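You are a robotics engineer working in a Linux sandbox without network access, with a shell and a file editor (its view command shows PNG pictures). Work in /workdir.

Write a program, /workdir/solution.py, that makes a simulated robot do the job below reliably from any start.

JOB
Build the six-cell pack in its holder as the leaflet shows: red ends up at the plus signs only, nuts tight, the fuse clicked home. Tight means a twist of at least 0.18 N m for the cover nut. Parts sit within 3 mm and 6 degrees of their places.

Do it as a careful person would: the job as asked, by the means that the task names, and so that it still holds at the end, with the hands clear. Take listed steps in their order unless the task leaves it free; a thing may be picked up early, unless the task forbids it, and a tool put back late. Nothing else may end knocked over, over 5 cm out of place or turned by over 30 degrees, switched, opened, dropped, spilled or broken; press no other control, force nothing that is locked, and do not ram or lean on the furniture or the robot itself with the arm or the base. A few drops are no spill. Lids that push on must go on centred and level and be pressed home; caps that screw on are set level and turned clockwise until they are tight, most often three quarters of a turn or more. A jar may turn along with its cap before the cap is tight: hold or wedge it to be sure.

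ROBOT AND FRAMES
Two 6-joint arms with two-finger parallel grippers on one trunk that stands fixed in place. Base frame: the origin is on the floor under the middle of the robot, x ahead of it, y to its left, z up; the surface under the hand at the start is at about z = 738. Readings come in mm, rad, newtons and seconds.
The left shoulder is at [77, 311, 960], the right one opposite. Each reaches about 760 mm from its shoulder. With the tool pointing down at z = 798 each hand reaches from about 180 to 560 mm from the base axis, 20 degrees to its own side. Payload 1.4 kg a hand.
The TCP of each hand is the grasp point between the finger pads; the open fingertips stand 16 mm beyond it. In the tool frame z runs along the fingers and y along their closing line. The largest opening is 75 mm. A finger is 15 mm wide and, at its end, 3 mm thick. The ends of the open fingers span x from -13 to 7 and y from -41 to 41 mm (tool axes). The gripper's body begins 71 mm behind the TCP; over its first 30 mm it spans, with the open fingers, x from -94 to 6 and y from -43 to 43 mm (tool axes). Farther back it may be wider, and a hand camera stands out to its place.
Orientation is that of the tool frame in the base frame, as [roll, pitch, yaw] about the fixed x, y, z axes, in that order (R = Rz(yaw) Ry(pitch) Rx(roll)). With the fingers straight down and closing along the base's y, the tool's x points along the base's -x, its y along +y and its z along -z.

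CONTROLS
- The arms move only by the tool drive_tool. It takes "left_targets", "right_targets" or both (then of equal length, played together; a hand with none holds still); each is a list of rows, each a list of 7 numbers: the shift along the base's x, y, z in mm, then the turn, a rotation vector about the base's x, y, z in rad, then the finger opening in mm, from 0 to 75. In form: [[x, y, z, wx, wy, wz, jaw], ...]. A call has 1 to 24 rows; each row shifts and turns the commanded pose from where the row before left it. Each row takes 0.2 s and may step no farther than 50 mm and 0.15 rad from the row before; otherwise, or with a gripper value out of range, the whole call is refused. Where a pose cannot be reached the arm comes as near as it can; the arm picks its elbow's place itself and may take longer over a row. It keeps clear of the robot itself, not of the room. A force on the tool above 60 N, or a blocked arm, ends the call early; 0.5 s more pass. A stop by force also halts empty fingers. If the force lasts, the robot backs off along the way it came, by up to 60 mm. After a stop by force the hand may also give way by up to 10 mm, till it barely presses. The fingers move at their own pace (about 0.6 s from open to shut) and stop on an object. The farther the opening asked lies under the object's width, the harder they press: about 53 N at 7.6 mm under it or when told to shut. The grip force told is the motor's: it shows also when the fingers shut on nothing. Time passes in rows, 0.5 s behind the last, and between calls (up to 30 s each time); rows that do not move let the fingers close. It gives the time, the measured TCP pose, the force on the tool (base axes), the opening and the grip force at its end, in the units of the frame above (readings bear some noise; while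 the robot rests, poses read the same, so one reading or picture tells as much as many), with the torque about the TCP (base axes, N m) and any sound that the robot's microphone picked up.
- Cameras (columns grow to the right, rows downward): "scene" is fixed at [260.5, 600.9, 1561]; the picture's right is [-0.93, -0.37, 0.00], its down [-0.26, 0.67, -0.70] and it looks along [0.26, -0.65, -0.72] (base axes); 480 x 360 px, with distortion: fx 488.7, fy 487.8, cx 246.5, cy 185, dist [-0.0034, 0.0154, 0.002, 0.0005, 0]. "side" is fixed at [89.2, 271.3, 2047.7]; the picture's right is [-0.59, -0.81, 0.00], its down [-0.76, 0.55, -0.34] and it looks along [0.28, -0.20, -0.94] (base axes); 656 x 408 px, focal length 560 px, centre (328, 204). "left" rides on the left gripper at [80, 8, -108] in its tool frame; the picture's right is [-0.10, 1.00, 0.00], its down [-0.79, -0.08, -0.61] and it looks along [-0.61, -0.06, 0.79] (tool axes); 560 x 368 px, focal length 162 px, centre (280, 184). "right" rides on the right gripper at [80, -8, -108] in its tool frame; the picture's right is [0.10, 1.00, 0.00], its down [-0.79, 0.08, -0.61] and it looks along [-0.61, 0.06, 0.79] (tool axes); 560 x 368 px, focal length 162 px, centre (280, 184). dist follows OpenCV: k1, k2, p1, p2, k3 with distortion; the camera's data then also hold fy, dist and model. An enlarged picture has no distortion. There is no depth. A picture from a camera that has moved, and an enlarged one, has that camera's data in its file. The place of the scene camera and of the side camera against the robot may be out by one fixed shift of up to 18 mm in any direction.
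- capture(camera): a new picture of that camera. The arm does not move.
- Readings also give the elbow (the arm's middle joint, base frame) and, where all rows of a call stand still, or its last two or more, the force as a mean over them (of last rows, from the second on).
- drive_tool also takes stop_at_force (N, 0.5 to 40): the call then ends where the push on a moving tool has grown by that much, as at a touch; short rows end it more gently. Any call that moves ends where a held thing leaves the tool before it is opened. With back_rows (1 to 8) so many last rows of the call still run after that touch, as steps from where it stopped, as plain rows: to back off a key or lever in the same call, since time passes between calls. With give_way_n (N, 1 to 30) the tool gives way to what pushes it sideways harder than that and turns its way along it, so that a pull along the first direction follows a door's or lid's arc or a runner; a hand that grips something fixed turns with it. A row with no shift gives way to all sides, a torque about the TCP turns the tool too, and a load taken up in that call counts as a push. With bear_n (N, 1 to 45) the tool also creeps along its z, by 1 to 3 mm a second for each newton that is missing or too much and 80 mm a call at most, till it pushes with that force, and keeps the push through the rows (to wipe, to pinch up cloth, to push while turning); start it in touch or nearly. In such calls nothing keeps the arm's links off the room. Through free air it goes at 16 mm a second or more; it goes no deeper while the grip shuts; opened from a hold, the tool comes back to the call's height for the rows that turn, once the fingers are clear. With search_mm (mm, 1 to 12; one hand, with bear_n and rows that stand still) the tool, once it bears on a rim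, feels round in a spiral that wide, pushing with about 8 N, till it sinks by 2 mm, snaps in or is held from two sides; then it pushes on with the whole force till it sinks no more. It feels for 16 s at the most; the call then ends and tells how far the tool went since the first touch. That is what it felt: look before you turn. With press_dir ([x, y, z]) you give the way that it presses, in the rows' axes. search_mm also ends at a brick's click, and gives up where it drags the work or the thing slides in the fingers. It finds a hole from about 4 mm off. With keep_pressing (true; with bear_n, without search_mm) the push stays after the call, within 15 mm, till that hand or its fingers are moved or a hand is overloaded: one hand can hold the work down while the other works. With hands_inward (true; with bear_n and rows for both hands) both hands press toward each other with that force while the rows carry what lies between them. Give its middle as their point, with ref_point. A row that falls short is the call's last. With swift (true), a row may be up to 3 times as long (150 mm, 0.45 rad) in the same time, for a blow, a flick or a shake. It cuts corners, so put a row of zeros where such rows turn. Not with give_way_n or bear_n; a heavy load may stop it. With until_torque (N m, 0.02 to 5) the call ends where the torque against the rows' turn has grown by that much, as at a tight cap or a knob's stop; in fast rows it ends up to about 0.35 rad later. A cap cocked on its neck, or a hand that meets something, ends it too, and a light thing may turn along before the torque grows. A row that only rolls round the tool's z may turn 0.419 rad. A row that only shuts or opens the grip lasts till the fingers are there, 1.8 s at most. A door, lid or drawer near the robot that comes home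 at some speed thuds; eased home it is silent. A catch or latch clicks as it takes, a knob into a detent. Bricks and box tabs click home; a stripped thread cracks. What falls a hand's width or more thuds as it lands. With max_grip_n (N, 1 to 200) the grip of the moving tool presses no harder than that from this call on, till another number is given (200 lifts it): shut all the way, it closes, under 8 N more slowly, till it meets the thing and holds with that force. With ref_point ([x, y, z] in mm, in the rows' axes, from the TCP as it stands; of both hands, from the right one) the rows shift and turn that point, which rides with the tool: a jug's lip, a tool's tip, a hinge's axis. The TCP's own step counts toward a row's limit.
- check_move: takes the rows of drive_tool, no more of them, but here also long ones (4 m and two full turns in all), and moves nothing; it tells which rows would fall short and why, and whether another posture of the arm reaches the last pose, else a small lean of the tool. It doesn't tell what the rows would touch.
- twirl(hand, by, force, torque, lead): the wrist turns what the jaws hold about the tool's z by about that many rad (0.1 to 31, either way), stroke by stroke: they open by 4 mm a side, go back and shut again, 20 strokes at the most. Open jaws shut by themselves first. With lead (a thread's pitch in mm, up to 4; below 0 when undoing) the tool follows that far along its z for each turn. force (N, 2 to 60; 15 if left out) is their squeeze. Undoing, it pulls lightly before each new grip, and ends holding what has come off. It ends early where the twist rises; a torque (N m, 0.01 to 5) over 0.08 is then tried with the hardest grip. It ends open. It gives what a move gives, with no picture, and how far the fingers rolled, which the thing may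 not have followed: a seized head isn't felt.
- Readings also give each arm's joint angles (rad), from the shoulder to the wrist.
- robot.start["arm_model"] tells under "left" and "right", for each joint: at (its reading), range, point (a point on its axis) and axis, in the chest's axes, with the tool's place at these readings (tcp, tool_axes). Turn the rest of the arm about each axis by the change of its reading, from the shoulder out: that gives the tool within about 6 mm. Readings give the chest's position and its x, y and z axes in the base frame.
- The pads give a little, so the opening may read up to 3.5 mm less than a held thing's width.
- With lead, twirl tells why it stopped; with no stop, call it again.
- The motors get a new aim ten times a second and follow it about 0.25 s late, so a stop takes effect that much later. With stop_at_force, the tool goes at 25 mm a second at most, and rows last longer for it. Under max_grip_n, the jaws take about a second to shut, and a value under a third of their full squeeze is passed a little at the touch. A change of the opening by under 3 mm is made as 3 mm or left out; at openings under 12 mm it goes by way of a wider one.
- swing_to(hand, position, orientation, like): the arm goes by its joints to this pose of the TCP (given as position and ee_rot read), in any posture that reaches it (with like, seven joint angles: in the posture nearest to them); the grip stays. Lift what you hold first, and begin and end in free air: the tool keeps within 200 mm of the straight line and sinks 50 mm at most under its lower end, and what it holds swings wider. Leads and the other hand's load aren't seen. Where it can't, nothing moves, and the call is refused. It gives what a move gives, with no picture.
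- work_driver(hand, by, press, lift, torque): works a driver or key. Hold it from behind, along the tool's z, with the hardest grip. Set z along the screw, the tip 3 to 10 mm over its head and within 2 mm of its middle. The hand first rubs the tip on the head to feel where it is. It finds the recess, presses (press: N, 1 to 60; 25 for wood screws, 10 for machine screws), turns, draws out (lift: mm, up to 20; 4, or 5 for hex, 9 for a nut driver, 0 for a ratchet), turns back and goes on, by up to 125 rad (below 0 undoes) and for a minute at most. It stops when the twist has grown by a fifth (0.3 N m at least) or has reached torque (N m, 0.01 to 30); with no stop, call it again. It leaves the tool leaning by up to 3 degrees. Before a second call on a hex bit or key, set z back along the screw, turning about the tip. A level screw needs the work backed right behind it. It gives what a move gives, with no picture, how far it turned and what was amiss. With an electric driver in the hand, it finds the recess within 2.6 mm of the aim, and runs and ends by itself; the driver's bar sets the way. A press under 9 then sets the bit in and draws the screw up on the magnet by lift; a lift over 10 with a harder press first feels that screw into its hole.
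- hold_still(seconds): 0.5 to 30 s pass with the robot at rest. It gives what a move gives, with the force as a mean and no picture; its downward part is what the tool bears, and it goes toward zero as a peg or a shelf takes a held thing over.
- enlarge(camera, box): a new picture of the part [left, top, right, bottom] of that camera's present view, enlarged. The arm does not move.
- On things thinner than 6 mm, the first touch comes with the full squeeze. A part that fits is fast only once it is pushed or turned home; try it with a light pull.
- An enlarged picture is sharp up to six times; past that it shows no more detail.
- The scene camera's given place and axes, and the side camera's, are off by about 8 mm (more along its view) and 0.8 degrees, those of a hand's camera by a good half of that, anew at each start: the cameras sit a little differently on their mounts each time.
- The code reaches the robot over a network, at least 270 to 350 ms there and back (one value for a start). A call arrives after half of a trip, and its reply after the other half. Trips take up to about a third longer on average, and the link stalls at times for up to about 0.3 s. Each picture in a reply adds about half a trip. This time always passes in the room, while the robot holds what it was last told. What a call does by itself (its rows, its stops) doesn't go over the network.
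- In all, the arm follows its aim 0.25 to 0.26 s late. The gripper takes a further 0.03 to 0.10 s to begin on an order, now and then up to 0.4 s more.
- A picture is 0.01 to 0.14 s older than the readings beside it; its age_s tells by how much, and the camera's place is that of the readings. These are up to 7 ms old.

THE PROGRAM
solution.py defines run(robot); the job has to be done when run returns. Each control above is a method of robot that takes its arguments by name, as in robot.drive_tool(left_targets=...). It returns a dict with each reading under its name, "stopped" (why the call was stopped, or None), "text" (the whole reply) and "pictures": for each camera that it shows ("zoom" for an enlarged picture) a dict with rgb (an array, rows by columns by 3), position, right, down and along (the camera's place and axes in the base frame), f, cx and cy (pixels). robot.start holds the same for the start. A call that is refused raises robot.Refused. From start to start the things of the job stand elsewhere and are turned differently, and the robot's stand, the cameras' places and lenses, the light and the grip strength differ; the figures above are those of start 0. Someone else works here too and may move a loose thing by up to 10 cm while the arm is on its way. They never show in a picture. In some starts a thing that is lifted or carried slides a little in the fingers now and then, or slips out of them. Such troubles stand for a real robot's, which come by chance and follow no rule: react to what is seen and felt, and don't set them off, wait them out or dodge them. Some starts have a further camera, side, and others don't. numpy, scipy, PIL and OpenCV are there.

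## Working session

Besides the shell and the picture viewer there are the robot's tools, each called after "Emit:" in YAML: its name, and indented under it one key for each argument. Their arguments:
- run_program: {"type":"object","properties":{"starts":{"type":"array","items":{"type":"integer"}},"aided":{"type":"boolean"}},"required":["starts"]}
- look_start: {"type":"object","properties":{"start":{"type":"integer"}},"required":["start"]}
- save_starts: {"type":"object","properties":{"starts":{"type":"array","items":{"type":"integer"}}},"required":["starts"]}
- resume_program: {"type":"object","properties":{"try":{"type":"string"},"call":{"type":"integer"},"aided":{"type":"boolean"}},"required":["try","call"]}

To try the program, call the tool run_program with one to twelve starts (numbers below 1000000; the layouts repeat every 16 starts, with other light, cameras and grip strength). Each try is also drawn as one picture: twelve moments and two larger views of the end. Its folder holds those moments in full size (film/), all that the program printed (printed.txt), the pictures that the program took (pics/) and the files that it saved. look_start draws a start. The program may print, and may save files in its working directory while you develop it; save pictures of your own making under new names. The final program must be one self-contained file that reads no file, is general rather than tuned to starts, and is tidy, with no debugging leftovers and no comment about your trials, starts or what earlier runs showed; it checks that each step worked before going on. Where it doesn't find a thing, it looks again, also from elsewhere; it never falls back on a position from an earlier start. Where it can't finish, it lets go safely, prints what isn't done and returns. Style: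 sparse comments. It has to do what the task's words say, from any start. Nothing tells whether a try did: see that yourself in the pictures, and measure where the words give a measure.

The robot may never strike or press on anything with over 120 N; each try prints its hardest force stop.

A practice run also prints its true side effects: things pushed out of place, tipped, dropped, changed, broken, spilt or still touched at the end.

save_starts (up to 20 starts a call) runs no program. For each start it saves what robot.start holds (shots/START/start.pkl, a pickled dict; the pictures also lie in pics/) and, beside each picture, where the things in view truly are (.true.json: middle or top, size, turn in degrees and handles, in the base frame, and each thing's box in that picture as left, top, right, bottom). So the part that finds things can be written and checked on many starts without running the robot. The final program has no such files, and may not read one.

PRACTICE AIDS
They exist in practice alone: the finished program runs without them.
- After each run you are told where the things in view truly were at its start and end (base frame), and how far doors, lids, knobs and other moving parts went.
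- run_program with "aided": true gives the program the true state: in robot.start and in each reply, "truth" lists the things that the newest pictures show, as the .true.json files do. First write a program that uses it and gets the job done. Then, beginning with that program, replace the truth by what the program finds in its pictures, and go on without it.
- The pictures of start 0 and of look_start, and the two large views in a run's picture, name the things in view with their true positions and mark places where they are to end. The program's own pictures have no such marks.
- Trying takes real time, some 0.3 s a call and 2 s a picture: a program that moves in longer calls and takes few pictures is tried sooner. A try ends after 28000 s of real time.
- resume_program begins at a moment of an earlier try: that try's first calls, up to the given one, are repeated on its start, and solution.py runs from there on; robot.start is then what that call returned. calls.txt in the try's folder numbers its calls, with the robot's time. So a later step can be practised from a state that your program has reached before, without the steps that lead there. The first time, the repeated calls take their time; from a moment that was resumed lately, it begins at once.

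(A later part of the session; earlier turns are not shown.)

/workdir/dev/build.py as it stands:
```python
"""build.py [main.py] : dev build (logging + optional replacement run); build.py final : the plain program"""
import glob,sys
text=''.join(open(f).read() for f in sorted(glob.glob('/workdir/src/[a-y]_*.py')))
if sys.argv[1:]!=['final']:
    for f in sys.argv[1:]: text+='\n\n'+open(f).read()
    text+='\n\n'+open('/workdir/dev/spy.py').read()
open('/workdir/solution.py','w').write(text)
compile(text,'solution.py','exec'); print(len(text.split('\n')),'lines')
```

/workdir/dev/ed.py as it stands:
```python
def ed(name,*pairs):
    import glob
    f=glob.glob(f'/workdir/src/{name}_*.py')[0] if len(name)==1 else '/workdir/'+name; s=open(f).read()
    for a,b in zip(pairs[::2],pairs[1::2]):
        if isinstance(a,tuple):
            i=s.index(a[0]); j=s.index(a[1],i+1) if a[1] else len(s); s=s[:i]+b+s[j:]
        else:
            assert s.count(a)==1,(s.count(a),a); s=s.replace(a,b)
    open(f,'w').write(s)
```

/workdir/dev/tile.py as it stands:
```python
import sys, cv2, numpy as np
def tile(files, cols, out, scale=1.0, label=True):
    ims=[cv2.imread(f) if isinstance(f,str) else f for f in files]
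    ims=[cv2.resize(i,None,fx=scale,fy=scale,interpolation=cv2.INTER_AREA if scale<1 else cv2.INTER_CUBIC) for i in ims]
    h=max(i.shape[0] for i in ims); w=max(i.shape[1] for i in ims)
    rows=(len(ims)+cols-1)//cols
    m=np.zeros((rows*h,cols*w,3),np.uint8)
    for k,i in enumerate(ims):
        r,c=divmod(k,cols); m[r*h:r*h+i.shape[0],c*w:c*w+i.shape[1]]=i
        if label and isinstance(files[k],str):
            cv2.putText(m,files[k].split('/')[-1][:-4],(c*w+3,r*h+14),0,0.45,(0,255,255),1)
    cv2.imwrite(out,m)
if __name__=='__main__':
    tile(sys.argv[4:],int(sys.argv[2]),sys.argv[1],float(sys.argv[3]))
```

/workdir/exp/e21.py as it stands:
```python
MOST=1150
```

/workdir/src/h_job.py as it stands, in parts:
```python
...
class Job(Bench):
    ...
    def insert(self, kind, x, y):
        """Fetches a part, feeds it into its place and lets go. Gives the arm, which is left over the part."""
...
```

```bash
cd /workdir && cat src/b_vision.py; grep -n 'quiet' src/*.py
```

```text
# ------------------------------------------------- shapes and model fitting

PAINT = {
    "table": (125, 125, 128), "wood": (205, 160, 122), "block": (170, 138, 88), "white": (228, 228, 228),
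    "case": (74, 74, 77), "hole": (22, 22, 22), "red": (200, 52, 50), "yellow": (235, 205, 85),
    "teal": (45, 125, 140), "green": (45, 125, 75), "orange": (245, 140, 50), "brass": (150, 120, 40),
    "lid": (68, 70, 75), "glass": (125, 140, 148), "finger": (38, 38, 38), "metal": (np.nan,) * 3,
}


def tone(rgb):
    return np.log(np.asarray(rgb, np.float32) + 14.0)


class Solid:
    """A convex piece: its bounding planes, and points along the edges that are worth looking for."""

    def __init__(self, corners, paint, lines=(), step=1.5):
        self.corners = np.array(corners, float)
        planes = ConvexHull(self.corners).equations
        planes = planes[np.unique(planes.round(5), axis=0, return_index=True)[1]]
        self.normals, self.offsets = planes[:, :3], -planes[:, 3]
        self.middle = self.corners.mean(0)
        self.radius = norm(self.corners - self.middle, axis=1).max()
        self.paint = np.array(PAINT[paint], float)
        self.points, self.tangents, self.barrel = np.zeros((0, 3)), np.zeros((0, 3)), None
        for a, b in lines:
            a, b = np.array(a, float), np.array(b, float)
            n = max(2, int(round(norm(b - a) / step)))
            self.add(a + np.outer((np.arange(n) + 0.5) / n, b - a), np.tile(unit(b - a), (n, 1)))

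    def add(self, points, tangents):
        self.points, self.tangents = np.vstack([self.points, points]), np.vstack([self.tangents, tangents])

    def edges(self, eye):
        if self.barrel is None:
            return self.points, self.tangents
        x, y, r, heights = self.barrel
        to_eye = eye[:2] - (x, y)
        spread = np.arccos(min(1.0, r / max(norm(to_eye), 1e-6)))
        sides = [np.c_[np.tile((x + r * np.cos(a), y + r * np.sin(a)), (len(heights), 1)), heights]
                 for a in (heading(to_eye) - spread, heading(to_eye) + spread)]
        return np.vstack([self.points, *sides]), np.vstack([self.tangents, np.tile(EZ, (2 * len(heights), 1))])


def box(middle, size, paint, step=1.5, quiet=False):
    signs = np.array(list(itertools.product((-1, 1), repeat=3)))
    corners = np.array(middle) + signs * np.array(size) / 2
    thin = int(np.argmin(size))
    lines = [(corners[i], corners[j]) for i, j in itertools.combinations(range(8), 2)
             if (signs[i] != signs[j]).sum() == 1
             and (size[thin] > 0.3 or signs[i, thin] == signs[j, thin] == np.sign(middle[thin]))]
    return Solid(corners, paint, () if quiet else lines, step)


def drum(x, y, r, z0, z1, paint, step=1.5, rims=(0, 1), sides=True):
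    a = np.arange(24) * np.pi / 12
    solid = Solid([(x + r * np.cos(t), y + r * np.sin(t), z) for t in a for z in (z0, z1)], paint)
    a = np.linspace(0, 2 * np.pi, max(12, int(round(2 * np.pi * r / step))), endpoint=False)
    for z in np.array((z0, z1))[list(rims)]:
        solid.add(np.c_[x + r * np.cos(a), y + r * np.sin(a), 0 * a + z], np.c_[-np.sin(a), np.cos(a), 0 * a])
    if sides:
        n = max(2, int(round((z1 - z0) / step)))
        solid.barrel = (x, y, r, z0 + (z1 - z0) * (np.arange(n) + 0.5) / n)
    return solid


def spot(x, y, r, z, paint, step=1.2):
    return drum(x, y, r, z - 0.05, z + 0.05, paint, step, rims=(1,), sides=False)


def corners_of(shape):
    return np.vstack([s.corners for s in shape])


def cast(shape, T, eye, rays, grow=0.0):
    """Distance to the first hit along each unit ray, and the colour expected there."""
    eye, rays = apply(inv(T), eye), rays @ T[:3, :3]
    depth, colour = np.full(len(rays), np.inf), np.tile(np.array(PAINT["table"], float), (len(rays), 1))
    middles, radii = np.array([s.middle for s in shape]) - eye, np.array([s.radius for s in shape]) + 2 * abs(grow)
    passing = (middles @ rays.T) ** 2 > ((middles**2).sum(1) - radii**2)[:, None]
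    for i in np.flatnonzero(passing.any(1)):
        s, near = shape[i], np.flatnonzero(passing[i])
        slope = rays[near] @ s.normals.T
        t = (s.offsets + grow - s.normals @ eye) / np.where(abs(slope) < 1e-9, 1e-9, slope)
        enter = np.where(slope < 0, t, -np.inf)
        first = enter.max(1)
        hit = (first < np.where(slope >= 0, t, np.inf).min(1)) & (first > 0) & (first < depth[near])
        upward = s.normals[enter[hit].argmax(1)] @ T[2, :3]
        depth[near[hit]] = first[hit]
        colour[near[hit]] = np.outer(0.58 + 0.42 * np.clip(upward, -0.3, 1), s.paint)
    return depth, colour


def camera_pose(picture):
    U, _, V = np.linalg.svd(np.c_[picture["right"], picture["down"], picture["along"]])
    return pose(picture["position"], U @ V)


class View:
    """One picture, with the true pose of its camera."""

    def __init__(self, picture, T, arm=None, q=None):
        self.picture, self.rgb, self.T = picture, picture["rgb"], T
        self.arm, self.q, self.tool = arm, q, arm and T @ inv(arm.eye)
        self.f = np.full(2, float(picture["f"]))
        self.centre = np.array([picture["cx"], picture["cy"]]) - 0.5
        self.size = np.array(self.rgb.shape[1::-1])

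    def smooth(self):
        return cv2.GaussianBlur(self.rgb.astype(np.float32), (0, 0), 0.7)

    def shades(self):
        """Each pixel's colour against that of the grey table."""
        return tone(self.smooth) - self.arm.grey

    def project(self, X):
        c = apply(inv(self.T), X)
        return self.centre + self.f * c[..., :2] / np.maximum(c[..., 2:], 1.0)

    def rays(self, uv):
        xy = (np.asarray(uv, float) - self.centre) / self.f
        return unit(np.concatenate([xy, np.ones_like(xy[..., :1])], -1)) @ self.T[:3, :3].T

    def on_level(self, uv, z):
        d = self.rays(uv)
        return self.T[:3, 3] + d * (z - self.T[2, 3]) / np.minimum(d[..., 2:], -1e-3)

    def inside(self, uv, border=3):
        return ((uv >= border) & (uv < self.size - 1 - border)).all(-1)

    def sample(self, image, uv):
        uv = uv.astype(np.float32)
        return cv2.remap(image, uv[..., 0], uv[..., 1], cv2.INTER_LINEAR, borderMode=cv2.BORDER_REPLICATE)


def shape_edges(shape, eye):
    return map(np.vstack, zip(*(s.edges(eye) for s in shape)))


class Outline:
    """The edges of a shape that a view should show, each with the change of colour across it.

    Faint edges may or may not show, as the light falls.
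    """

    def __init__(self, view, shape, T, others=(), border=3):
        eye = view.T[:3, 3]
        points, tangents = shape_edges(shape, apply(inv(T), eye))
        X = apply(T, points)
        uv, reach = view.project(X), norm(X - eye, axis=1)
        along = view.project(X + 0.1 * tangents @ T[:3, :3].T) - uv
        keep = np.flatnonzero(view.inside(uv, border) & (norm(along, axis=1) > 0.025 * view.f[0] / reach))
        for body, at, grow in [(shape, T, -0.12), *others]:
            keep = keep[cast(body, at, eye, unit(X[keep] - eye), grow)[0] > reach[keep] - 0.3]
        cells = (uv[keep] * np.median(reach) / (0.8 * view.f)).round() @ (1, 1e4)
        keep = keep[np.sort(np.unique(cells, return_index=True)[1])]
        normal = unit(along[keep]) @ [[0, 1], [-1, 0]]
        rays = view.rays(np.vstack([uv[keep] + 1.3 * normal, uv[keep] - 1.3 * normal]))
        depth, colour = cast(shape, T, eye, rays)
        for body, at, _ in others:
            d, c = cast(body, at, eye, rays)
            behind = (d < depth) & (d > np.tile(reach[keep], 2))
            depth[behind], colour[behind] = d[behind], c[behind]
        change = np.subtract(*np.split(tone(colour), 2))
        self.faint = norm(change, axis=1) < 0.25
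        self.change = np.nan_to_num(unit(change)) * ~self.faint[:, None]
        self.index, self.points, self.uv, self.normal = keep, points[keep], uv[keep], normal

    def match(self, change, some=slice(None)):
        """How well each measured change of colour (edges by anything by 3) suits its edge, 0 to 1."""
        size = norm(change, axis=-1)
        agree = np.einsum("n...c,nc->n...", change, self.change[some]) / (size + 1e-6)
        agree[~self.change[some].any(1)] = 0.75
        return size / (size + 0.12) * np.clip(0.25 + 0.85 * agree, 0, 1)

    def candidates(self, view, span):
        """Offsets along the normals at which the picture has an edge, and their worth."""
        steps = np.arange(-span - 2, span + 2.1, 0.5)
        line = self.uv[:, None] + steps[:, None] * self.normal[:, None]
        side = (self.normal @ [[0, 1], [-1, 0]])[:, None]
        profile = sum(view.sample(view.smooth, line + k * side) for k in (-1.2, 0, 1.2)) / 3
        slope = norm(profile[:, 2:] - profile[:, :-2], axis=-1)
        before, here, after = slope[:, 1:-3], slope[:, 2:-2], slope[:, 3:-1]
        shades = tone(profile)
        worth = self.match(shades[:, 6:] - shades[:, :-6]) * ((here >= before) & (here > after))
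        bend = np.minimum(before - 2 * here + after, -1e-6)
        return steps[3:-3] + 0.25 * np.clip((before - after) / bend, -1, 1), np.where(worth > 0.25, worth, 0)


def pixel_slopes(view, T, points):
    """How each point's pixel moves when the body is shifted and turned in its own axes."""
    M = inv(view.T) @ T
    c = apply(M, points)
    J = np.zeros((len(c), 2, 3))
    J[:, 0, 0], J[:, 1, 1] = view.f[0] / c[:, 2], view.f[1] / c[:, 2]
    J[:, :, 2] = -view.f * c[:, :2] / c[:, 2:] ** 2
    J = J @ M[:3, :3]
    return np.concatenate([J, np.cross(points[:, None], J)], axis=2)


def carried(cov, T, frame):
    """Covariance of a body's pose (own axes) that rides on a frame whose pose has covariance cov."""
    M = inv(T) @ frame
    A = np.kron(np.eye(2), M[:3, :3])
    A[:3, 3:] = np.cross(M[:3, 3], M[:3, :3].T).T
    return A @ cov @ A.T


def spread(shift, turn, T=np.eye(4), frame=np.eye(4)):
    """The same for a frame that is unsure by shift (mm) and turn (deg)."""
    return carried(np.diag(np.r_[np.ones(3) * shift, np.ones(3) * rad(turn)] ** 2), T, frame)


def blend(estimates):
    """The likeliest pose, given several (pose, covariance) estimates of it."""
    origin = estimates[0][0]
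    weights = [inv(cov) for _, cov in estimates]
    pulls = [W @ untwist(inv(origin) @ T) for W, (T, _) in zip(weights, estimates)]
    return origin @ twist(np.linalg.solve(sum(weights), sum(pulls)))


class Fit:
    """score: the share of the expected edges that were found. info: what they tell about the pose."""

    def __init__(self, T, count=0, expected=0, info=np.zeros((6, 6))):
        self.T, self.count, self.expected, self.info = T, count, expected, info
        self.score = count / max(1, expected)
        self.good = self.score > max(0.5, 0.8 - count / 80) and count > 10

    def cov(self, prior=1e4 * np.eye(6)):
        return inv(self.info + inv(prior))


def refine(views, shape, T, cov, others=(), spans=(8, 4, 2.5), prior=None):
    """Pulls a pose onto the edges in the views."""
    prior, stiffness = T if prior is None else prior, inv(cov)
    for span in spans:
        seen = []
        for view in views:
            outline = Outline(view, shape, T, others)
            if len(outline.uv):
                J = np.einsum("nk,nkj->nj", outline.normal, pixel_slopes(view, T, outline.points))
                seen.append((J, outline.faint[:, None], *outline.candidates(view, span)))
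        if not seen:
            return Fit(T)
        J, faint, offsets, worth = map(np.vstack, zip(*seen))
        worth = worth * np.where(faint, 0.7 * (span < 6), 1)
        rows, step, drift = np.arange(len(J)), np.zeros(6), untwist(inv(prior) @ T)
        for width in np.geomspace(0.6 * span, max(0.6, 0.15 * span), 8):
            miss = offsets - (J @ step)[:, None]
            weight = worth / (1 + (miss / width) ** 2) ** 2
            best = weight.argmax(1)
            miss, weight = miss[rows, best], weight[rows, best] / max(3.0, width**2)
            info = J.T @ (J * weight[:, None])
            step += np.linalg.solve(info + stiffness, J.T @ (weight * miss) - stiffness @ (drift + step))
        T = T @ twist(step)
    found = ((abs(miss) < 1.0) & (worth[rows, best] > 0.3))[~faint[:, 0]]
    return Fit(T, int(found.sum()), len(found), info)


def nudged(view, T, point, shift, cov):
    """The likeliest pose that moves the pixel of one of the body's points by shift."""
    goal = view.project(apply(T, point)) + shift
    for _ in range(3):
        J = pixel_slopes(view, T, point[None])[0]
        T = T @ twist(cov @ J.T @ np.linalg.solve(J @ cov @ J.T + np.eye(2), goal - view.project(apply(T, point))))
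    return T


def edge_maps(rgb, scale):
    """For each pixel: the change of colour along x and along y, and the direction of its edge (doubled)."""
    shades = cv2.GaussianBlur(tone(rgb), (0, 0), 0.75 * scale)
    gx, gy = (cv2.Sobel(shades, cv2.CV_32F, *d) * np.float32(0.3 * scale) for d in ((1, 0), (0, 1)))
    xx, xy, yy = (np.einsum("ijc,ijc->ij", a, b)[..., None] for a, b in ((gx, gx), (gx, gy), (gy, gy)))
    size = np.sqrt(xx + yy + 1e-9)
    return np.dstack([gx, gy, (xx - yy) / size, 2 * xy / size]) / (size + 0.12)


def slide(view, shape, guesses, reach, others, keep):
    """Slides each guess across the picture by up to reach (px); gives the best as (guess, point on it, shift)."""
    cell = int(reach / 16) + 1
    reach = cell * (int(reach / cell) + 1)
    outlines = [(T, o) for T in guesses if (~(o := Outline(view, shape, T, others)).faint).sum() >= 12]
    if not outlines:
        return []
    uv = np.vstack([o.uv for _, o in outlines]).round().astype(int)
    low, size = uv.min(0), np.ptp(uv, axis=0) + 2 * reach + 1
    maps = edge_maps(cv2.getRectSubPix(view.rgb, size, low - reach + (size - 1) / 2), max(1.5, cell))
    shifts, results = np.dstack(np.meshgrid(*[np.arange(-reach, reach + 1, cell)] * 2)).reshape(-1, 2), []
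    for T, outline in outlines:
        some = np.flatnonzero(~outline.faint)
        some = some[np.unique(np.linspace(0, len(some) - 1, 200).astype(int))]
        (nx, ny), change = outline.normal[some].T[..., None], outline.change[some]
        weights = np.float32(np.hstack([nx * change, ny * change, nx**2 - ny**2, 2 * nx * ny])) / len(some) ** 0.8
        score = sum(maps[y:y + 2 * reach + 1:cell, x:x + 2 * reach + 1:cell] @ w
                    for (x, y), w in zip(outline.uv[some].round().astype(int) - low, weights)).ravel()
        for _ in range(min(keep, 3)):
            k = score.argmax()
            results.append((score[k], T, outline.points.mean(0), shifts[k]))
            score[norm(shifts - shifts[k], axis=1) < 2 + 2 * cell] = -1
    return [result[1:] for result in sorted(results, key=FIRST, reverse=True)[:keep]]


def locate(view, shape, guesses, cov, slack, others=(), keep=3):
    """The best fit among the guesses, which may be off by slack (mm)."""
    reach = slack * view.f[0] / max(40.0, apply(inv(view.T), guesses[0][:3, 3])[2])
    fits = [refine([view], shape, nudged(view, *result, cov), cov, others, (max(6.0, reach / 6), 5, 2.5), result[0])
            for result in slide(view, shape, guesses, reach, others, keep)]
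    return max(fits, key=lambda f: f.score * np.sqrt(f.count), default=Fit(guesses[0]))


def agreement(view, shape, T, others):
    """The share of a shape's image that has the hue it should have."""
    uv, eye = view.project(apply(T, corners_of(shape))), view.T[:3, 3]
    uv = np.dstack(np.meshgrid(*np.linspace(uv.min(0), uv.max(0), 30).T)).reshape(-1, 2)
    depth, colour = cast(shape, T, eye, view.rays(uv))
    shown = np.isfinite(depth + colour[:, 0]) & view.inside(uv)
    for body, at, grow in others:
        shown &= cast(body, at, eye, view.rays(uv), grow)[0] > depth
    wanted, seen = (c[shown] - c[shown].mean(1, keepdims=True) for c in (tone(colour), view.sample(view.shades, uv[None])[0]))
    alike = (norm(unit(seen) - unit(wanted), axis=1) < 0.7) & (norm(seen, axis=1) > 0.2 * norm(wanted, axis=1))
    return np.where(norm(wanted, axis=1) > 0.2, alike, norm(seen, axis=1) < 0.3).sum() / max(1, shown.sum())
src/b_vision.py:48:def box(middle, size, paint, step=1.5, quiet=False):
src/b_vision.py:55:    return Solid(corners, paint, () if quiet else lines, step)
```

```bash
cd /workdir && cat > /tmp/e.py <<'EOF'
import sys; sys.path.insert(0,'/workdir/dev')
from ed import ed
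ed('b','step=1.5, quiet=False):','step=1.5):','() if quiet else lines','lines')
EOF
python /tmp/e.py && python dev/build.py exp/e21.py; df -h /workdir | tail -1; du -sh runs
```

```text
1824 lines
/dev/vda        252G  9.1G   73G  12% /
7.6G	runs
```

Emit:
run_program:
  starts: [15,18,21,27,29,30,33,34,36,37,40,42]
  aided: true

```text
start 15: the program ran to its end; ended at 1363 s after 755 calls; force stops 0; side effects: none; picture: runs/034_start15/film.png
truly, at the start (base frame, mm): round cell middle [321.0, 119.0, 770.0], turned 12.0 degrees; round cell middle [514.0, 182.0, 776.0], turned -178.0 degrees; round cell middle [323.0, 211.0, 770.0], turned 146.0 degrees; round cell middle [586.0, 185.0, 776.0], turned -178.0 degrees; round cell middle [597.0, 92.0, 770.0], turned -57.0 degrees; round cell middle [622.0, 186.0, 776.0], turned -178.0 degrees; contact board middle [363.0, -25.0, 739.0], turned 36.0 degrees; pack cover middle [489.0, -319.0, 768.0], turned 85.0 degrees; cover nut middle [512.0, -129.0, 741.0], turned -54.0 degrees; cover nut middle [613.0, -232.0, 741.0], turned -35.0 degrees; plug-in fuse middle [369.0, 115.0, 739.0], turned -97.0 degrees; video antenna middle [499.0, 793.0, 778.0], turned -90.0 degrees
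truly, at the end (base frame, mm): round cell middle [557.0, -26.0, 783.0], turned -11.0 degrees; round cell middle [556.0, -51.0, 783.0], turned 148.0 degrees; round cell middle [532.0, -1.0, 783.0], turned 131.0 degrees; round cell middle [557.0, -1.0, 783.0], turned 147.0 degrees; round cell middle [532.0, -50.0, 783.0], turned -87.0 degrees; round cell middle [532.0, -26.0, 783.0], turned 149.0 degrees; contact board middle [544.0, -26.0, 821.0], turned -90.0 degrees; pack cover middle [544.0, -25.0, 807.0], turned 90.0 degrees; cover nut middle [545.0, 20.0, 834.0], turned -85.0 degrees; cover nut middle [544.0, -72.0, 834.0], turned -27.0 degrees; plug-in fuse middle [545.0, -26.0, 846.0], turned 89.0 degrees; cell block middle [531.0, 183.0, 748.0], turned 2.0 degrees; fuse block middle [465.0, 99.0, 744.0], turned -90.0 degrees
The pack is built.

start 18: the program ran to its end; ended at 1357 s after 730 calls; force stops 0; side effects: none; picture: runs/034_start18/film.png
truly, at the start (base frame, mm): round cell middle [364.0, 250.0, 768.0], turned 103.0 degrees; round cell middle [475.0, 244.0, 774.0], turned 169.0 degrees; round cell middle [285.0, 232.0, 768.0], turned -142.0 degrees; round cell middle [546.0, 230.0, 774.0], turned 169.0 degrees; round cell middle [368.0, 343.0, 768.0], turned 79.0 degrees; round cell middle [581.0, 223.0, 774.0], turned 169.0 degrees; contact board middle [383.0, -232.0, 737.0], turned 105.0 degrees; pack cover middle [623.0, -262.0, 767.0], turned -98.0 degrees; cover nut middle [318.0, 36.0, 739.0], turned 7.0 degrees; cover nut middle [467.0, -119.0, 739.0], turned -180.0 degrees; plug-in fuse middle [259.0, 89.0, 738.0], turned 13.0 degrees; fuse block middle [440.0, 158.0, 742.0], turned -96.0 degrees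; cell block middle [493.0, 241.0, 746.0], turned -11.0 degrees; cell case middle [506.0, 21.0, 790.0], turned -96.0 degrees
truly, at the end (base frame, mm): round cell middle [519.0, 24.0, 781.0], turned 74.0 degrees; round cell middle [516.0, 0.0, 781.0], turned 130.0 degrees; round cell middle [497.0, 51.0, 781.0], turned -109.0 degrees; round cell middle [521.0, 49.0, 781.0], turned 130.0 degrees; round cell middle [491.0, 3.0, 781.0], turned -47.0 degrees; round cell middle [494.0, 27.0, 781.0], turned 129.0 degrees; contact board middle [507.0, 25.0, 820.0], turned -96.0 degrees; pack cover middle [506.0, 26.0, 806.0], turned -96.0 degrees; cover nut middle [501.0, -20.0, 833.0], turned -15.0 degrees; cover nut middle [511.0, 71.0, 833.0], turned 174.0 degrees; plug-in fuse middle [506.0, 26.0, 844.0], turned 83.0 degrees; cell block middle [492.0, 241.0, 746.0], turned -11.0 degrees; fuse block middle [440.0, 158.0, 742.0], turned -96.0 degrees
red-up cell: stopped in row 5 (right hand): the held thing left the tool; the commanded pose is now the measured one
contact board: the contact board is not as it was seen
The pack is built.

start 21: the program ran to its end; ended at 1625 s after 975 calls; force stops 0; side effects: none; picture: runs/034_start21/film.png
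truly, at the start (base frame, mm): 
truly, at the end (base frame, mm): 
fuse: the fuse is not in its place
fuse: the fuse is not in its place
The pack is built.

start 27: the program ran to its end; ended at 1304 s after 733 calls; force stops 0; side effects: none; picture: runs/034_start27/film.png
truly, at the start (base frame, mm): round cell middle [300.0, 87.0, 770.0], turned -2.0 degrees; round cell middle [516.0, 109.0, 776.0], turned 180.0 degrees; round cell middle [534.0, 211.0, 770.0], turned 4.0 degrees; round cell middle [588.0, 109.0, 776.0], turned 180.0 degrees; round cell middle [632.0, -38.0, 770.0], turned 175.0 degrees; round cell middle [624.0, 108.0, 776.0], turned 180.0 degrees; contact board middle [362.0, -155.0, 739.0], turned -56.0 degrees; pack cover middle [618.0, -136.0, 768.0], turned -96.0 degrees; cover nut middle [418.0, -256.0, 741.0], turned 55.0 degrees; cover nut middle [455.0, -352.0, 741.0], turned 65.0 degrees; plug-in fuse middle [541.0, 39.0, 739.0], turned 0.0 degrees; cell case middle [509.0, -101.0, 792.0], turned -93.0 degrees; fuse block middle [436.0, 32.0, 744.0], turned -93.0 degrees; video antenna middle [501.0, 724.0, 778.0], turned -93.0 degrees; cell block middle [534.0, 109.0, 748.0], turned 0.0 degrees
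truly, at the end (base frame, mm): round cell middle [521.0, -97.0, 783.0], turned -36.0 degrees; round cell middle [520.0, -122.0, 783.0], turned 145.0 degrees; round cell middle [499.0, -71.0, 783.0], turned 31.0 degrees; round cell middle [523.0, -73.0, 783.0], turned 144.0 degrees; round cell middle [495.0, -120.0, 783.0], turned 142.0 degrees; round cell middle [497.0, -95.0, 783.0], turned 146.0 degrees; contact board middle [510.0, -96.0, 822.0], turned -93.0 degrees; pack cover middle [510.0, -96.0, 807.0], turned -93.0 degrees; cover nut middle [512.0, -50.0, 834.0], turned 61.0 degrees; cover nut middle [507.0, -142.0, 834.0], turned 112.0 degrees; plug-in fuse middle [510.0, -96.0, 846.0], turned 87.0 degrees; video antenna middle [501.0, 724.0, 778.0], turned -93.0 degrees; cell block middle [529.0, 110.0, 748.0], turned 0.0 degrees; cell case middle [509.0, -101.0, 792.0], turned -93.0 degrees
contact board: the contact board is not as it was seen
The pack is built.

start 29: the program ran to its end; ended at 1414 s after 770 calls; force stops 0; side effects: none; picture: runs/034_start29/film.png
truly, at the start (base frame, mm): round cell middle [388.0, 366.0, 771.0], turned 166.0 degrees; round cell middle [457.0, 349.0, 771.0], turned 166.0 degrees; round cell middle [331.0, 167.0, 765.0], turned -85.0 degrees; round cell middle [527.0, 331.0, 771.0], turned 166.0 degrees; round cell middle [539.0, 232.0, 765.0], turned 9.0 degrees; round cell middle [562.0, 323.0, 771.0], turned 166.0 degrees; contact board middle [469.0, -233.0, 734.0], turned 30.0 degrees; pack cover middle [631.0, 66.0, 764.0], turned 117.0 degrees; cover nut middle [479.0, -97.0, 736.0], turned 63.0 degrees; cover nut middle [610.0, -145.0, 736.0], turned -160.0 degrees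; plug-in fuse middle [451.0, 86.0, 741.0], turned 50.0 degrees; cell block middle [475.0, 344.0, 743.0], turned -14.0 degrees; fuse block middle [424.0, 200.0, 739.0], turned -85.0 degrees
truly, at the end (base frame, mm): round cell middle [501.0, 107.0, 778.0], turned -163.0 degrees; round cell middle [502.0, 83.0, 778.0], turned 128.0 degrees; round cell middle [527.0, 85.0, 778.0], turned -80.0 degrees; round cell middle [529.0, 60.0, 778.0], turned 127.0 degrees; round cell middle [505.0, 58.0, 778.0], turned -61.0 degrees; round cell middle [525.0, 109.0, 778.0], turned 127.0 degrees; contact board middle [515.0, 84.0, 817.0], turned -85.0 degrees; pack cover middle [516.0, 83.0, 803.0], turned 96.0 degrees; cover nut middle [520.0, 37.0, 830.0], turned 5.0 degrees; cover nut middle [511.0, 129.0, 830.0], turned -160.0 degrees; plug-in fuse middle [516.0, 84.0, 841.0], turned 96.0 degrees; cell block middle [468.0, 347.0, 743.0], turned -14.0 degrees; fuse block middle [424.0, 200.0, 739.0], turned -85.0 degrees
cover: the cover is not as it was seen
The pack is built.

start 30: the program ran to its end; ended at 1593 s after 918 calls; force stops 0; side effects: none; picture: runs/034_start30/film.png
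truly, at the start (base frame, mm): round cell middle [331.0, 293.0, 778.0], turned 117.0 degrees; round cell middle [538.0, 255.0, 784.0], turned -175.0 degrees; round cell middle [381.0, 253.0, 778.0], turned -29.0 degrees; round cell middle [609.0, 261.0, 784.0], turned -175.0 degrees; round cell middle [536.0, 322.0, 778.0], turned -127.0 degrees; round cell middle [645.0, 264.0, 784.0], turned -175.0 degrees; contact board middle [355.0, 135.0, 747.0], turned -143.0 degrees; pack cover middle [670.0, 145.0, 776.0], turned -68.0 degrees; cover nut middle [471.0, -22.0, 749.0], turned 40.0 degrees; cover nut middle [587.0, -203.0, 749.0], turned -144.0 degrees; plug-in fuse middle [387.0, 179.0, 756.0], turned 91.0 degrees; fuse block middle [479.0, 157.0, 752.0], turned -86.0 degrees; cell block middle [556.0, 257.0, 756.0], turned 5.0 degrees; cell case middle [569.0, 34.0, 800.0], turned -86.0 degrees
truly, at the end (base frame, mm): round cell middle [558.0, 13.0, 791.0], turned 123.0 degrees; round cell middle [579.0, 64.0, 791.0], turned 154.0 degrees; round cell middle [554.0, 62.0, 791.0], turned -34.0 degrees; round cell middle [583.0, 16.0, 791.0], turned 153.0 degrees; round cell middle [580.0, 40.0, 791.0], turned -151.0 degrees; round cell middle [556.0, 37.0, 791.0], turned 154.0 degrees; contact board middle [569.0, 39.0, 830.0], turned -85.0 degrees; pack cover middle [569.0, 39.0, 815.0], turned -85.0 degrees; cover nut middle [572.0, -7.0, 843.0], turned -1.0 degrees; cover nut middle [564.0, 84.0, 843.0], turned -155.0 degrees; plug-in fuse middle [569.0, 39.0, 854.0], turned -85.0 degrees; cell block middle [553.0, 257.0, 756.0], turned 5.0 degrees; fuse block middle [479.0, 157.0, 752.0], turned -86.0 degrees
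contact board: the contact board is not as it was seen
fuse: the fuse is not in its place
The pack is built.

start 33: the program ran to its end; ended at 1535 s after 857 calls; force stops 0; side effects: none; picture: runs/034_start33/film.png
truly, at the start (base frame, mm): round cell middle [343.0, 159.0, 780.0], turned -117.0 degrees; round cell middle [495.0, 290.0, 786.0], turned -171.0 degrees; round cell middle [385.0, 183.0, 780.0], turned -81.0 degrees; round cell middle [566.0, 301.0, 786.0], turned -171.0 degrees; round cell middle [683.0, 177.0, 780.0], turned 89.0 degrees; round cell middle [602.0, 307.0, 786.0], turned -171.0 degrees; contact board middle [457.0, -188.0, 749.0], turned 116.0 degrees; pack cover middle [660.0, 14.0, 778.0], turned 104.0 degrees; cover nut middle [482.0, -67.0, 751.0], turned -143.0 degrees; cover nut middle [550.0, -72.0, 751.0], turned 95.0 degrees; plug-in fuse middle [354.0, 63.0, 749.0], turned 25.0 degrees; cell case middle [561.0, 51.0, 802.0], turned -85.0 degrees; cell block middle [513.0, 293.0, 758.0], turned 9.0 degrees; fuse block middle [470.0, 172.0, 754.0], turned -85.0 degrees
truly, at the end (base frame, mm): round cell middle [572.0, 57.0, 793.0], turned -113.0 degrees; round cell middle [570.0, 81.0, 793.0], turned 153.0 degrees; round cell middle [546.0, 79.0, 793.0], turned -119.0 degrees; round cell middle [575.0, 32.0, 793.0], turned 152.0 degrees; round cell middle [550.0, 30.0, 793.0], turned 84.0 degrees; round cell middle [548.0, 54.0, 793.0], turned 154.0 degrees; contact board middle [561.0, 55.0, 832.0], turned -84.0 degrees; pack cover middle [561.0, 55.0, 817.0], turned 96.0 degrees; cover nut middle [565.0, 9.0, 845.0], turned 117.0 degrees; cover nut middle [556.0, 101.0, 845.0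], turned 73.0 degrees; plug-in fuse middle [561.0, 55.0, 856.0], turned 98.0 degrees; cell block middle [511.0, 292.0, 758.0], turned 9.0 degrees; fuse block middle [470.0, 172.0, 754.0], turned -85.0 degrees
The pack is built.

start 34: the program ran to its end; ended at 1242 s after 681 calls; force stops 0; side effects: none; picture: runs/034_start34/film.png
truly, at the start (base frame, mm): round cell middle [364.0, 250.0, 768.0], turned 103.0 degrees; round cell middle [475.0, 244.0, 774.0], turned 169.0 degrees; round cell middle [285.0, 232.0, 768.0], turned -142.0 degrees; round cell middle [546.0, 230.0, 774.0], turned 169.0 degrees; round cell middle [368.0, 343.0, 768.0], turned 79.0 degrees; round cell middle [581.0, 223.0, 774.0], turned 169.0 degrees; contact board middle [383.0, -232.0, 737.0], turned 105.0 degrees; pack cover middle [623.0, -262.0, 767.0], turned -98.0 degrees; cover nut middle [318.0, 36.0, 739.0], turned 7.0 degrees; cover nut middle [467.0, -119.0, 739.0], turned -180.0 degrees; plug-in fuse middle [259.0, 89.0, 738.0], turned 13.0 degrees; fuse block middle [440.0, 158.0, 742.0], turned -96.0 degrees; cell block middle [493.0, 241.0, 746.0], turned -11.0 degrees; cell case middle [506.0, 21.0, 790.0], turned -96.0 degrees
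truly, at the end (base frame, mm): round cell middle [518.0, 24.0, 781.0], turned 77.0 degrees; round cell middle [516.0, 0.0, 781.0], turned 128.0 degrees; round cell middle [497.0, 51.0, 781.0], turned -130.0 degrees; round cell middle [521.0, 49.0, 781.0], turned -142.0 degrees; round cell middle [492.0, 3.0, 781.0], turned -46.0 degrees; round cell middle [493.0, 27.0, 781.0], turned 130.0 degrees; contact board middle [507.0, 25.0, 820.0], turned -96.0 degrees; pack cover middle [506.0, 26.0, 806.0], turned -96.0 degrees; cover nut middle [501.0, -21.0, 833.0], turned -42.0 degrees; cover nut middle [511.0, 71.0, 833.0], turned 173.0 degrees; plug-in fuse middle [506.0, 26.0, 844.0], turned 84.0 degrees; cell block middle [483.0, 242.0, 746.0], turned -11.0 degrees; fuse block middle [440.0, 158.0, 742.0], turned -96.0 degrees
The pack is built.

start 36: the program ran to its end; ended at 1312 s after 673 calls; force stops 0; side effects: none; picture: runs/034_start36/film.png
truly, at the start (base frame, mm): round cell middle [354.0, 223.0, 772.0], turned -7.0 degrees; round cell middle [468.0, 292.0, 778.0], turned -175.0 degrees; round cell middle [359.0, 307.0, 772.0], turned 67.0 degrees; round cell middle [540.0, 299.0, 778.0], turned -175.0 degrees; round cell middle [517.0, 359.0, 772.0], turned 93.0 degrees; round cell middle [576.0, 302.0, 778.0], turned -175.0 degrees; contact board middle [346.0, -27.0, 741.0], turned 73.0 degrees; pack cover middle [630.0, 134.0, 770.0], turned 37.0 degrees; cover nut middle [480.0, -53.0, 743.0], turned -138.0 degrees; cover nut middle [520.0, -144.0, 743.0], turned 17.0 degrees; plug-in fuse middle [330.0, 88.0, 741.0], turned 51.0 degrees; cell case middle [507.0, 75.0, 794.0], turned -85.0 degrees; fuse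 block middle [415.0, 196.0, 746.0], turned -85.0 degrees; cell block middle [486.0, 294.0, 750.0], turned 5.0 degrees
truly, at the end (base frame, mm): round cell middle [519.0, 81.0, 785.0], turned -15.0 degrees; round cell middle [521.0, 57.0, 785.0], turned 138.0 degrees; round cell middle [492.0, 104.0, 785.0], turned -16.0 degrees; round cell middle [517.0, 106.0, 785.0], turned 141.0 degrees; round cell middle [496.0, 55.0, 785.0], turned 38.0 degrees; round cell middle [494.0, 79.0, 785.0], turned 139.0 degrees; contact board middle [507.0, 80.0, 824.0], turned -84.0 degrees; pack cover middle [507.0, 81.0, 809.0], turned 96.0 degrees; cover nut middle [503.0, 126.0, 836.0], turned 98.0 degrees; cover nut middle [511.0, 34.0, 836.0], turned 62.0 degrees; plug-in fuse middle [507.0, 81.0, 848.0], turned 95.0 degrees; cell block middle [483.0, 294.0, 750.0], turned 6.0 degrees; fuse block middle [415.0, 196.0, 746.0], turned -85.0 degrees; cell case middle [507.0, 75.0, 794.0], turned -85.0 degrees
The pack is built.

start 37: the program ran to its end; ended at 1331 s after 720 calls; force stops 0; side effects: none; picture: runs/034_start37/film.png
truly, at the start (base frame, mm): 
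truly, at the end (base frame, mm): 
The pack is built.

start 40: the program ran to its end; ended at 1460 s after 832 calls; force stops 0; side effects: none; picture: runs/034_start40/film.png
truly, at the start (base frame, mm): round cell middle [438.0, 266.0, 777.0], turned -130.0 degrees; round cell middle [561.0, 208.0, 783.0], turned -179.0 degrees; round cell middle [543.0, 297.0, 777.0], turned 48.0 degrees; round cell middle [633.0, 210.0, 783.0], turned -179.0 degrees; round cell middle [443.0, 108.0, 777.0], turned 21.0 degrees; round cell middle [669.0, 210.0, 783.0], turned -179.0 degrees; contact board middle [421.0, -33.0, 746.0], turned 87.0 degrees; pack cover middle [469.0, -314.0, 776.0], turned -115.0 degrees; cover nut middle [628.0, -125.0, 748.0], turned 27.0 degrees; cover nut middle [526.0, -184.0, 748.0], turned 73.0 degrees; plug-in fuse middle [485.0, -30.0, 747.0], turned 28.0 degrees; fuse block middle [507.0, 105.0, 751.0], turned -89.0 degrees; cell block middle [579.0, 209.0, 755.0], turned 1.0 degrees; cell case middle [589.0, -23.0, 799.0], turned -89.0 degrees
truly, at the end (base frame, mm): round cell middle [576.0, 7.0, 790.0], turned -145.0 degrees; round cell middle [601.0, 7.0, 790.0], turned 150.0 degrees; round cell middle [578.0, -42.0, 790.0], turned 18.0 degrees; round cell middle [602.0, -42.0, 790.0], turned 169.0 degrees; round cell middle [602.0, -18.0, 790.0], turned -6.0 degrees; round cell middle [577.0, -18.0, 790.0], turned 169.0 degrees; contact board middle [590.0, -18.0, 829.0], turned -89.0 degrees; pack cover middle [590.0, -17.0, 815.0], turned -89.0 degrees; cover nut middle [588.0, 28.0, 842.0], turned -51.0 degrees; cover nut middle [591.0, -64.0, 842.0], turned 60.0 degrees; plug-in fuse middle [590.0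, -17.0, 853.0], turned 91.0 degrees; cell block middle [574.0, 209.0, 755.0], turned 1.0 degrees; fuse block middle [507.0, 105.0, 751.0], turned -89.0 degrees
The pack is built.

start 42: the program ran to its end; ended at 1510 s after 802 calls; force stops 0; side effects: none; picture: runs/034_start42/film.png
truly, at the start (base frame, mm): round cell middle [385.0, 91.0, 780.0], turned 112.0 degrees; round cell middle [505.0, 286.0, 786.0], turned 178.0 degrees; round cell middle [319.0, 215.0, 780.0], turned 152.0 degrees; round cell middle [577.0, 284.0, 786.0], turned 178.0 degrees; round cell middle [609.0, 188.0, 780.0], turned -144.0 degrees; round cell middle [613.0, 283.0, 786.0], turned 178.0 degrees; contact board middle [669.0, -171.0, 749.0], turned -114.0 degrees; pack cover middle [656.0, 15.0, 779.0], turned 102.0 degrees; cover nut middle [478.0, -149.0, 751.0], turned 77.0 degrees; cover nut middle [547.0, -251.0, 751.0], turned -80.0 degrees; plug-in fuse middle [446.0, 76.0, 754.0], turned 143.0 degrees; cell case middle [517.0, 66.0, 802.0], turned -92.0 degrees; cell block middle [523.0, 286.0, 758.0], turned -2.0 degrees; fuse block middle [440.0, 198.0, 754.0], turned -92.0 degrees
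truly, at the end (base frame, mm): round cell middle [529.0, 71.0, 793.0], turned 112.0 degrees; round cell middle [504.0, 71.0, 793.0], turned 133.0 degrees; round cell middle [505.0, 96.0, 793.0], turned 136.0 degrees; round cell middle [529.0, 46.0, 793.0], turned 140.0 degrees; round cell middle [504.0, 47.0, 793.0], turned 141.0 degrees; round cell middle [529.0, 95.0, 793.0], turned 134.0 degrees; contact board middle [517.0, 71.0, 832.0], turned -91.0 degrees; pack cover middle [517.0, 71.0, 818.0], turned 89.0 degrees; cover nut middle [516.0, 25.0, 845.0], turned 121.0 degrees; cover nut middle [518.0, 117.0, 845.0], turned -66.0 degrees; plug-in fuse middle [517.0, 72.0, 856.0], turned 89.0 degrees; fuse block middle [440.0, 198.0, 754.0], turned -92.0 degrees; cell block middle [522.0, 286.0, 758.0], turned -1.0 degrees
truly, parts that move: flasher power switch turns from -7 (shut) to 7 (open) degrees: -7 at the start, -7 to -7 on the way, -7 at the end
The pack is built.
```

```bash
cd /workdir; rm -rf src_034; cp -r src src_034; python dev/lg.py 034 | grep -v 'heard: snap\|built\|^==' | cut -c1-230; for s in 21 30; do grep -n -B7 'fuse is not in its place' runs/034_start$s/log.txt | grep -v anchor | sed -E 's/ +/ /g' | cut -c1-150; done; cat dev/see.py; cat dev/lib.py | head -30
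```

```text
 |0@43 r2.1 |1@76 r1.9 |2@110 l2.0 |3@145 l1.3 |4@179 l1.3 |5@242 l1.3 |6@273 l1.2 |7@319 r1.5 |8@373 r1.6 |9@512 r1.6 |10@666 r1.1
 calls 755 real 1620.74 cpu 82.67
 |0@42 l2.1 |1@73 r2.1
   87 >> red-up cell: stopped in row 5 (right hand): the held thing left the tool; the commanded pose is now the measured one
 r2.1 |2@146 l2.0 |3@179 l1.3 |4@212 l1.3 |5@243 l1.3 |6@274 r1.6
   278 >> contact board: the contact board is not as it was seen
 r1.6 |7@345 r1.1 |8@398 r1.9 |9@543 r1.9 |10@680 l1.6
 calls 730 real 1552.6 cpu 89.18
 |0@42 l2.2 |1@78 r2.1 |2@108 l2.1 |3@148 l1.3 |4@179 l1.3 |5@206 l1.3 |6@235 via r1.6 l1.6 |7@308 r1.6 |8@391 r1.8 |9@520 r1.7 |10@661 via r1.6 r1.6
   NOTE 741 heard: thud
   744 >> fuse: the fuse is not in its place
 r1.3
   832 >> fuse: the fuse is not in its place
 l1.3
 calls 975 real 1962.21 cpu 122.66
 |0@43 r2.2 |1@75 l1.8 |2@105 l1.6 |3@141 l1.2 |4@175 l1.3 |5@206 l1.2 |6@237 r1.6
   242 >> contact board: the contact board is not as it was seen
 r1.6 |7@310 via r0.9 |8@357 r1.8 |9@488 r1.8 |10@629 via r1.6 r1.6
 calls 733 real 1589.7 cpu 92.82
 |0@42 l2.2 |1@71 l2.0 |2@98 l2.1 |3@132 l1.4 |4@164 l1.3 |5@197 l1.3 |6@228 via r1.6 l1.6 |7@286 l1.0
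   289 >> cover: the cover is not as it was seen
 l1.7 |8@366 l1.8 |9@522 r1.5 |10@658 via r1.2 r1.6
 calls 770 real 1657.83 cpu 100.99
 |0@42 l2.1 |1@74 r2.0 |2@148 l2.0 |3@183 l1.3 |4@216 l1.3 |5@247 l1.3 |6@274 via r1.5 l1.5
   298 >> contact board: the contact board is not as it was seen
 l1.5 |7@366 via l0.9 |8@420 l1.7 |9@586 r1.3 |10@737 l1.5
   NOTE 797 heard: thud
   800 >> fuse: the fuse is not in its place
 l1.5
 calls 918 real 1895.08 cpu 103.64
 |0@42 l2.1 |1@113 r1.9 |2@151 l1.9 |3@185 l1.3 |4@221 l1.3 |5@268 l1.3 |6@298 via r1.6 l1.6 |7@371 via r0.6 l1.8 |8@445 l1.8 |9@610 r1.4 |10@760 l1.5
 calls 857 real 1729.4 cpu 96.05
 |0@56 l2.1 |1@88 r2.1 |2@122 l2.0 |3@156 l1.3 |4@186 l1.3 |5@216 l1.3 |6@244 r1.6 |7@288 r1.1 |8@346 l1.8 |9@483 r1.8 |10@622 l1.6
 calls 681 real 1599.54 cpu 82.1
 |0@42 l2.2 |1@71 l2.1 |2@101 l2.1 |3@133 l1.2 |4@167 l1.3 |5@202 l1.3 |6@229 via l1.5 l1.5 |7@289 l1.0 |8@341 r1.7 |9@485 l1.6 |10@615 r1.1
 calls 673 real 1676.34 cpu 88.51
 |0@42 l2.2 |1@73 r1.9 |2@105 l2.1 |3@139 l1.4 |4@171 l1.3 |5@201 l1.3 |6@231 via r1.6 l1.6 |7@296 r1.6 |8@347 l1.6 |9@485 r1.6 |10@634 via r1.5 r1.5
 calls 720 real 1702.44 cpu 87.57
 |0@43 r2.1 |1@76 r1.8 |2@112 l1.9 |3@146 l1.3 |4@184 l1.3 |5@215 l1.3 |6@245 via l0.9 via r0.9 l0.8 |7@340 r1.1 |8@393 r1.7 |9@559 r1.3 |10@751 via r1.6 r1.6
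 calls 832 real 1743.28 cpu 91.72
 |0@42 l2.2 |1@73 r1.9 |2@109 l2.1 |3@143 l1.3 |4@195 l1.3 |5@222 l1.3 |6@255 via r0.5 l1.6 |7@323 via r0.8 l1.9 |8@387 r1.8 |9@543 r1.4 |10@696 via l1.2 l1.6
 calls 802 real 1878.41 cpu 106.02
1399- @744 rise<finish FUSE s0.39 n38 [509.9 39.4 843.4] [ 0.8 -0.5 95. ] moved[-0. 0. -3.9] 0.2s
1400:>> fuse: the fuse is not in its place
--
1588- @832 rise<finish FUSE s0.27 n43 [510.3 40.8 855.9] [ 1.7 15.7 94.7] moved[-0. 1.5 8.2] 0.2s
1589:>> fuse: the fuse is not in its place
1521- @800 rise<finish FUSE s0.22 n42 [557.5 56.1 863.5] [-2.1 1.7 97.1] moved[ 0.1 0.2 12.5] 0.1s
1522:>> fuse: the fuse is not in its place
"""see.py RUN cols scale n1 n2 ... : tiles the pictures of a run with their fits"""
from lib import *
def run_dir(r): return sorted(glob.glob(f'/workdir/runs/{r.replace(".","_start")}*'))[0]
def get(r,n):
    d=load(f'{run_dir(r)}/v/{n:04d}.pkl'); d['rgb']=cv2.imread(f'{run_dir(r)}/v/{n:04d}.png')[:,:,::-1].copy()
    v=View(d,d['T']); v.arm=type('A',(),dict(width=d['width'],grey=d.get('grey',tone(np.median(d['rgb'],axis=(0,1)))))); v.tool=d['tool']; v.d=d; v.fits=[]
    f=f'{run_dir(r)}/v/{n:04d}.fits'
    if os.path.exists(f):
        with open(f,'rb') as o:
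            while True:
                try: v.fits.append(pickle.load(o))
                except EOFError: break
    def shp(s): return globals()[s] if s in globals() else fingers(d['width']) if s=='shape4' else HOLDER+CASE
    for x in v.fits: x['shape']=shp(x['shape']); x['others']=[(shp(s),T,g) for s,T,g in x['others']]
    return v
if __name__=='__main__':
    os.path.exists('/workdir/out/a.png') and os.remove('/workdir/out/a.png')
    r,cols,k=sys.argv[1],int(sys.argv[2]),float(sys.argv[3]); ims=[]
    for n in sys.argv[4:]:
        plain=n.endswith('p'); v=get(r,int(n.rstrip('p'))); im=cv2.resize(v.rgb[:,:,::-1],None,fx=k,fy=k,interpolation=cv2.INTER_CUBIC)
        for x in ([] if plain else v.fits): im=overlay(v,[(x['shape'],x['T'])],k,x['others'],im)
        im=np.ascontiguousarray(im[::-1,::-1]); cv2.putText(im,n,(4,16),0,0.55,(0,255,255),1); ims.append(im)
    while len(ims)%cols: ims.append(0*ims[0])
    cv2.imwrite('/workdir/out/a.png',np.vstack([np.hstack(ims[i:i+cols]) for i in range(0,len(ims),cols)]))
import glob, pickle, json, sys, os, time
os.environ['OMP_NUM_THREADS']=os.environ['OPENBLAS_NUM_THREADS']='1'
for _f in sorted(glob.glob('/workdir/src/[a-y]_*.py')):
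    exec(compile(open(_f).read(), _f, 'exec'))
np.set_printoptions(precision=2, suppress=True, linewidth=200)
from tile import tile
def load(f): return pickle.load(open(f,'rb'))
def campose(p):
    U,_,V=np.linalg.svd(np.c_[p['right'],p['down'],p['along']]); return pose(p['position'],U@V)
def overlay(view, items, k=2, others=(), img=None):
    im=cv2.resize(view.rgb[:,:,::-1],None,fx=k,fy=k,interpolation=cv2.INTER_CUBIC) if img is None else img
    for shape,T in items:
        o=Outline(view,shape,T,others)
        if not len(o.uv): continue
        off,w=o.candidates(view,2.5); good=((abs(off)<1)&(w>0.3)).any(1)
        for uv,g in zip(o.uv,good):
            cv2.circle(im,tuple(int(round(16*((c+0.5)*k-0.5))) for c in uv),16,(0,255,0) if g else (255,0,255),-1,cv2.LINE_AA,4)
    return im
def bundle(make, dims, items, fixed=(), rounds=3, cov=None, wprior=0.05):
    """items: list of [view, T, others]; adjusts dims jointly with the poses"""
    names=[n for n in dims if n not in fixed]
    for it in range(rounds):
        shape=make(**dims); H=np.eye(len(names))*wprior; g=np.zeros(len(names)); shapes={}
        for n in names:
            for e in (0.002,-0.002):
                s=make(**{**dims,n:dims[n]+e})
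                if len(next(shape_edges(s,np.array([100.,50,100]))))==len(next(shape_edges(shape,np.array([100.,50,100])))): shapes[n]=(s,e); break
        sc=[]
        for item in items:
            view,T,others=item[:3]; c=item[3] if len(item)>3 else spread(20,10)
```

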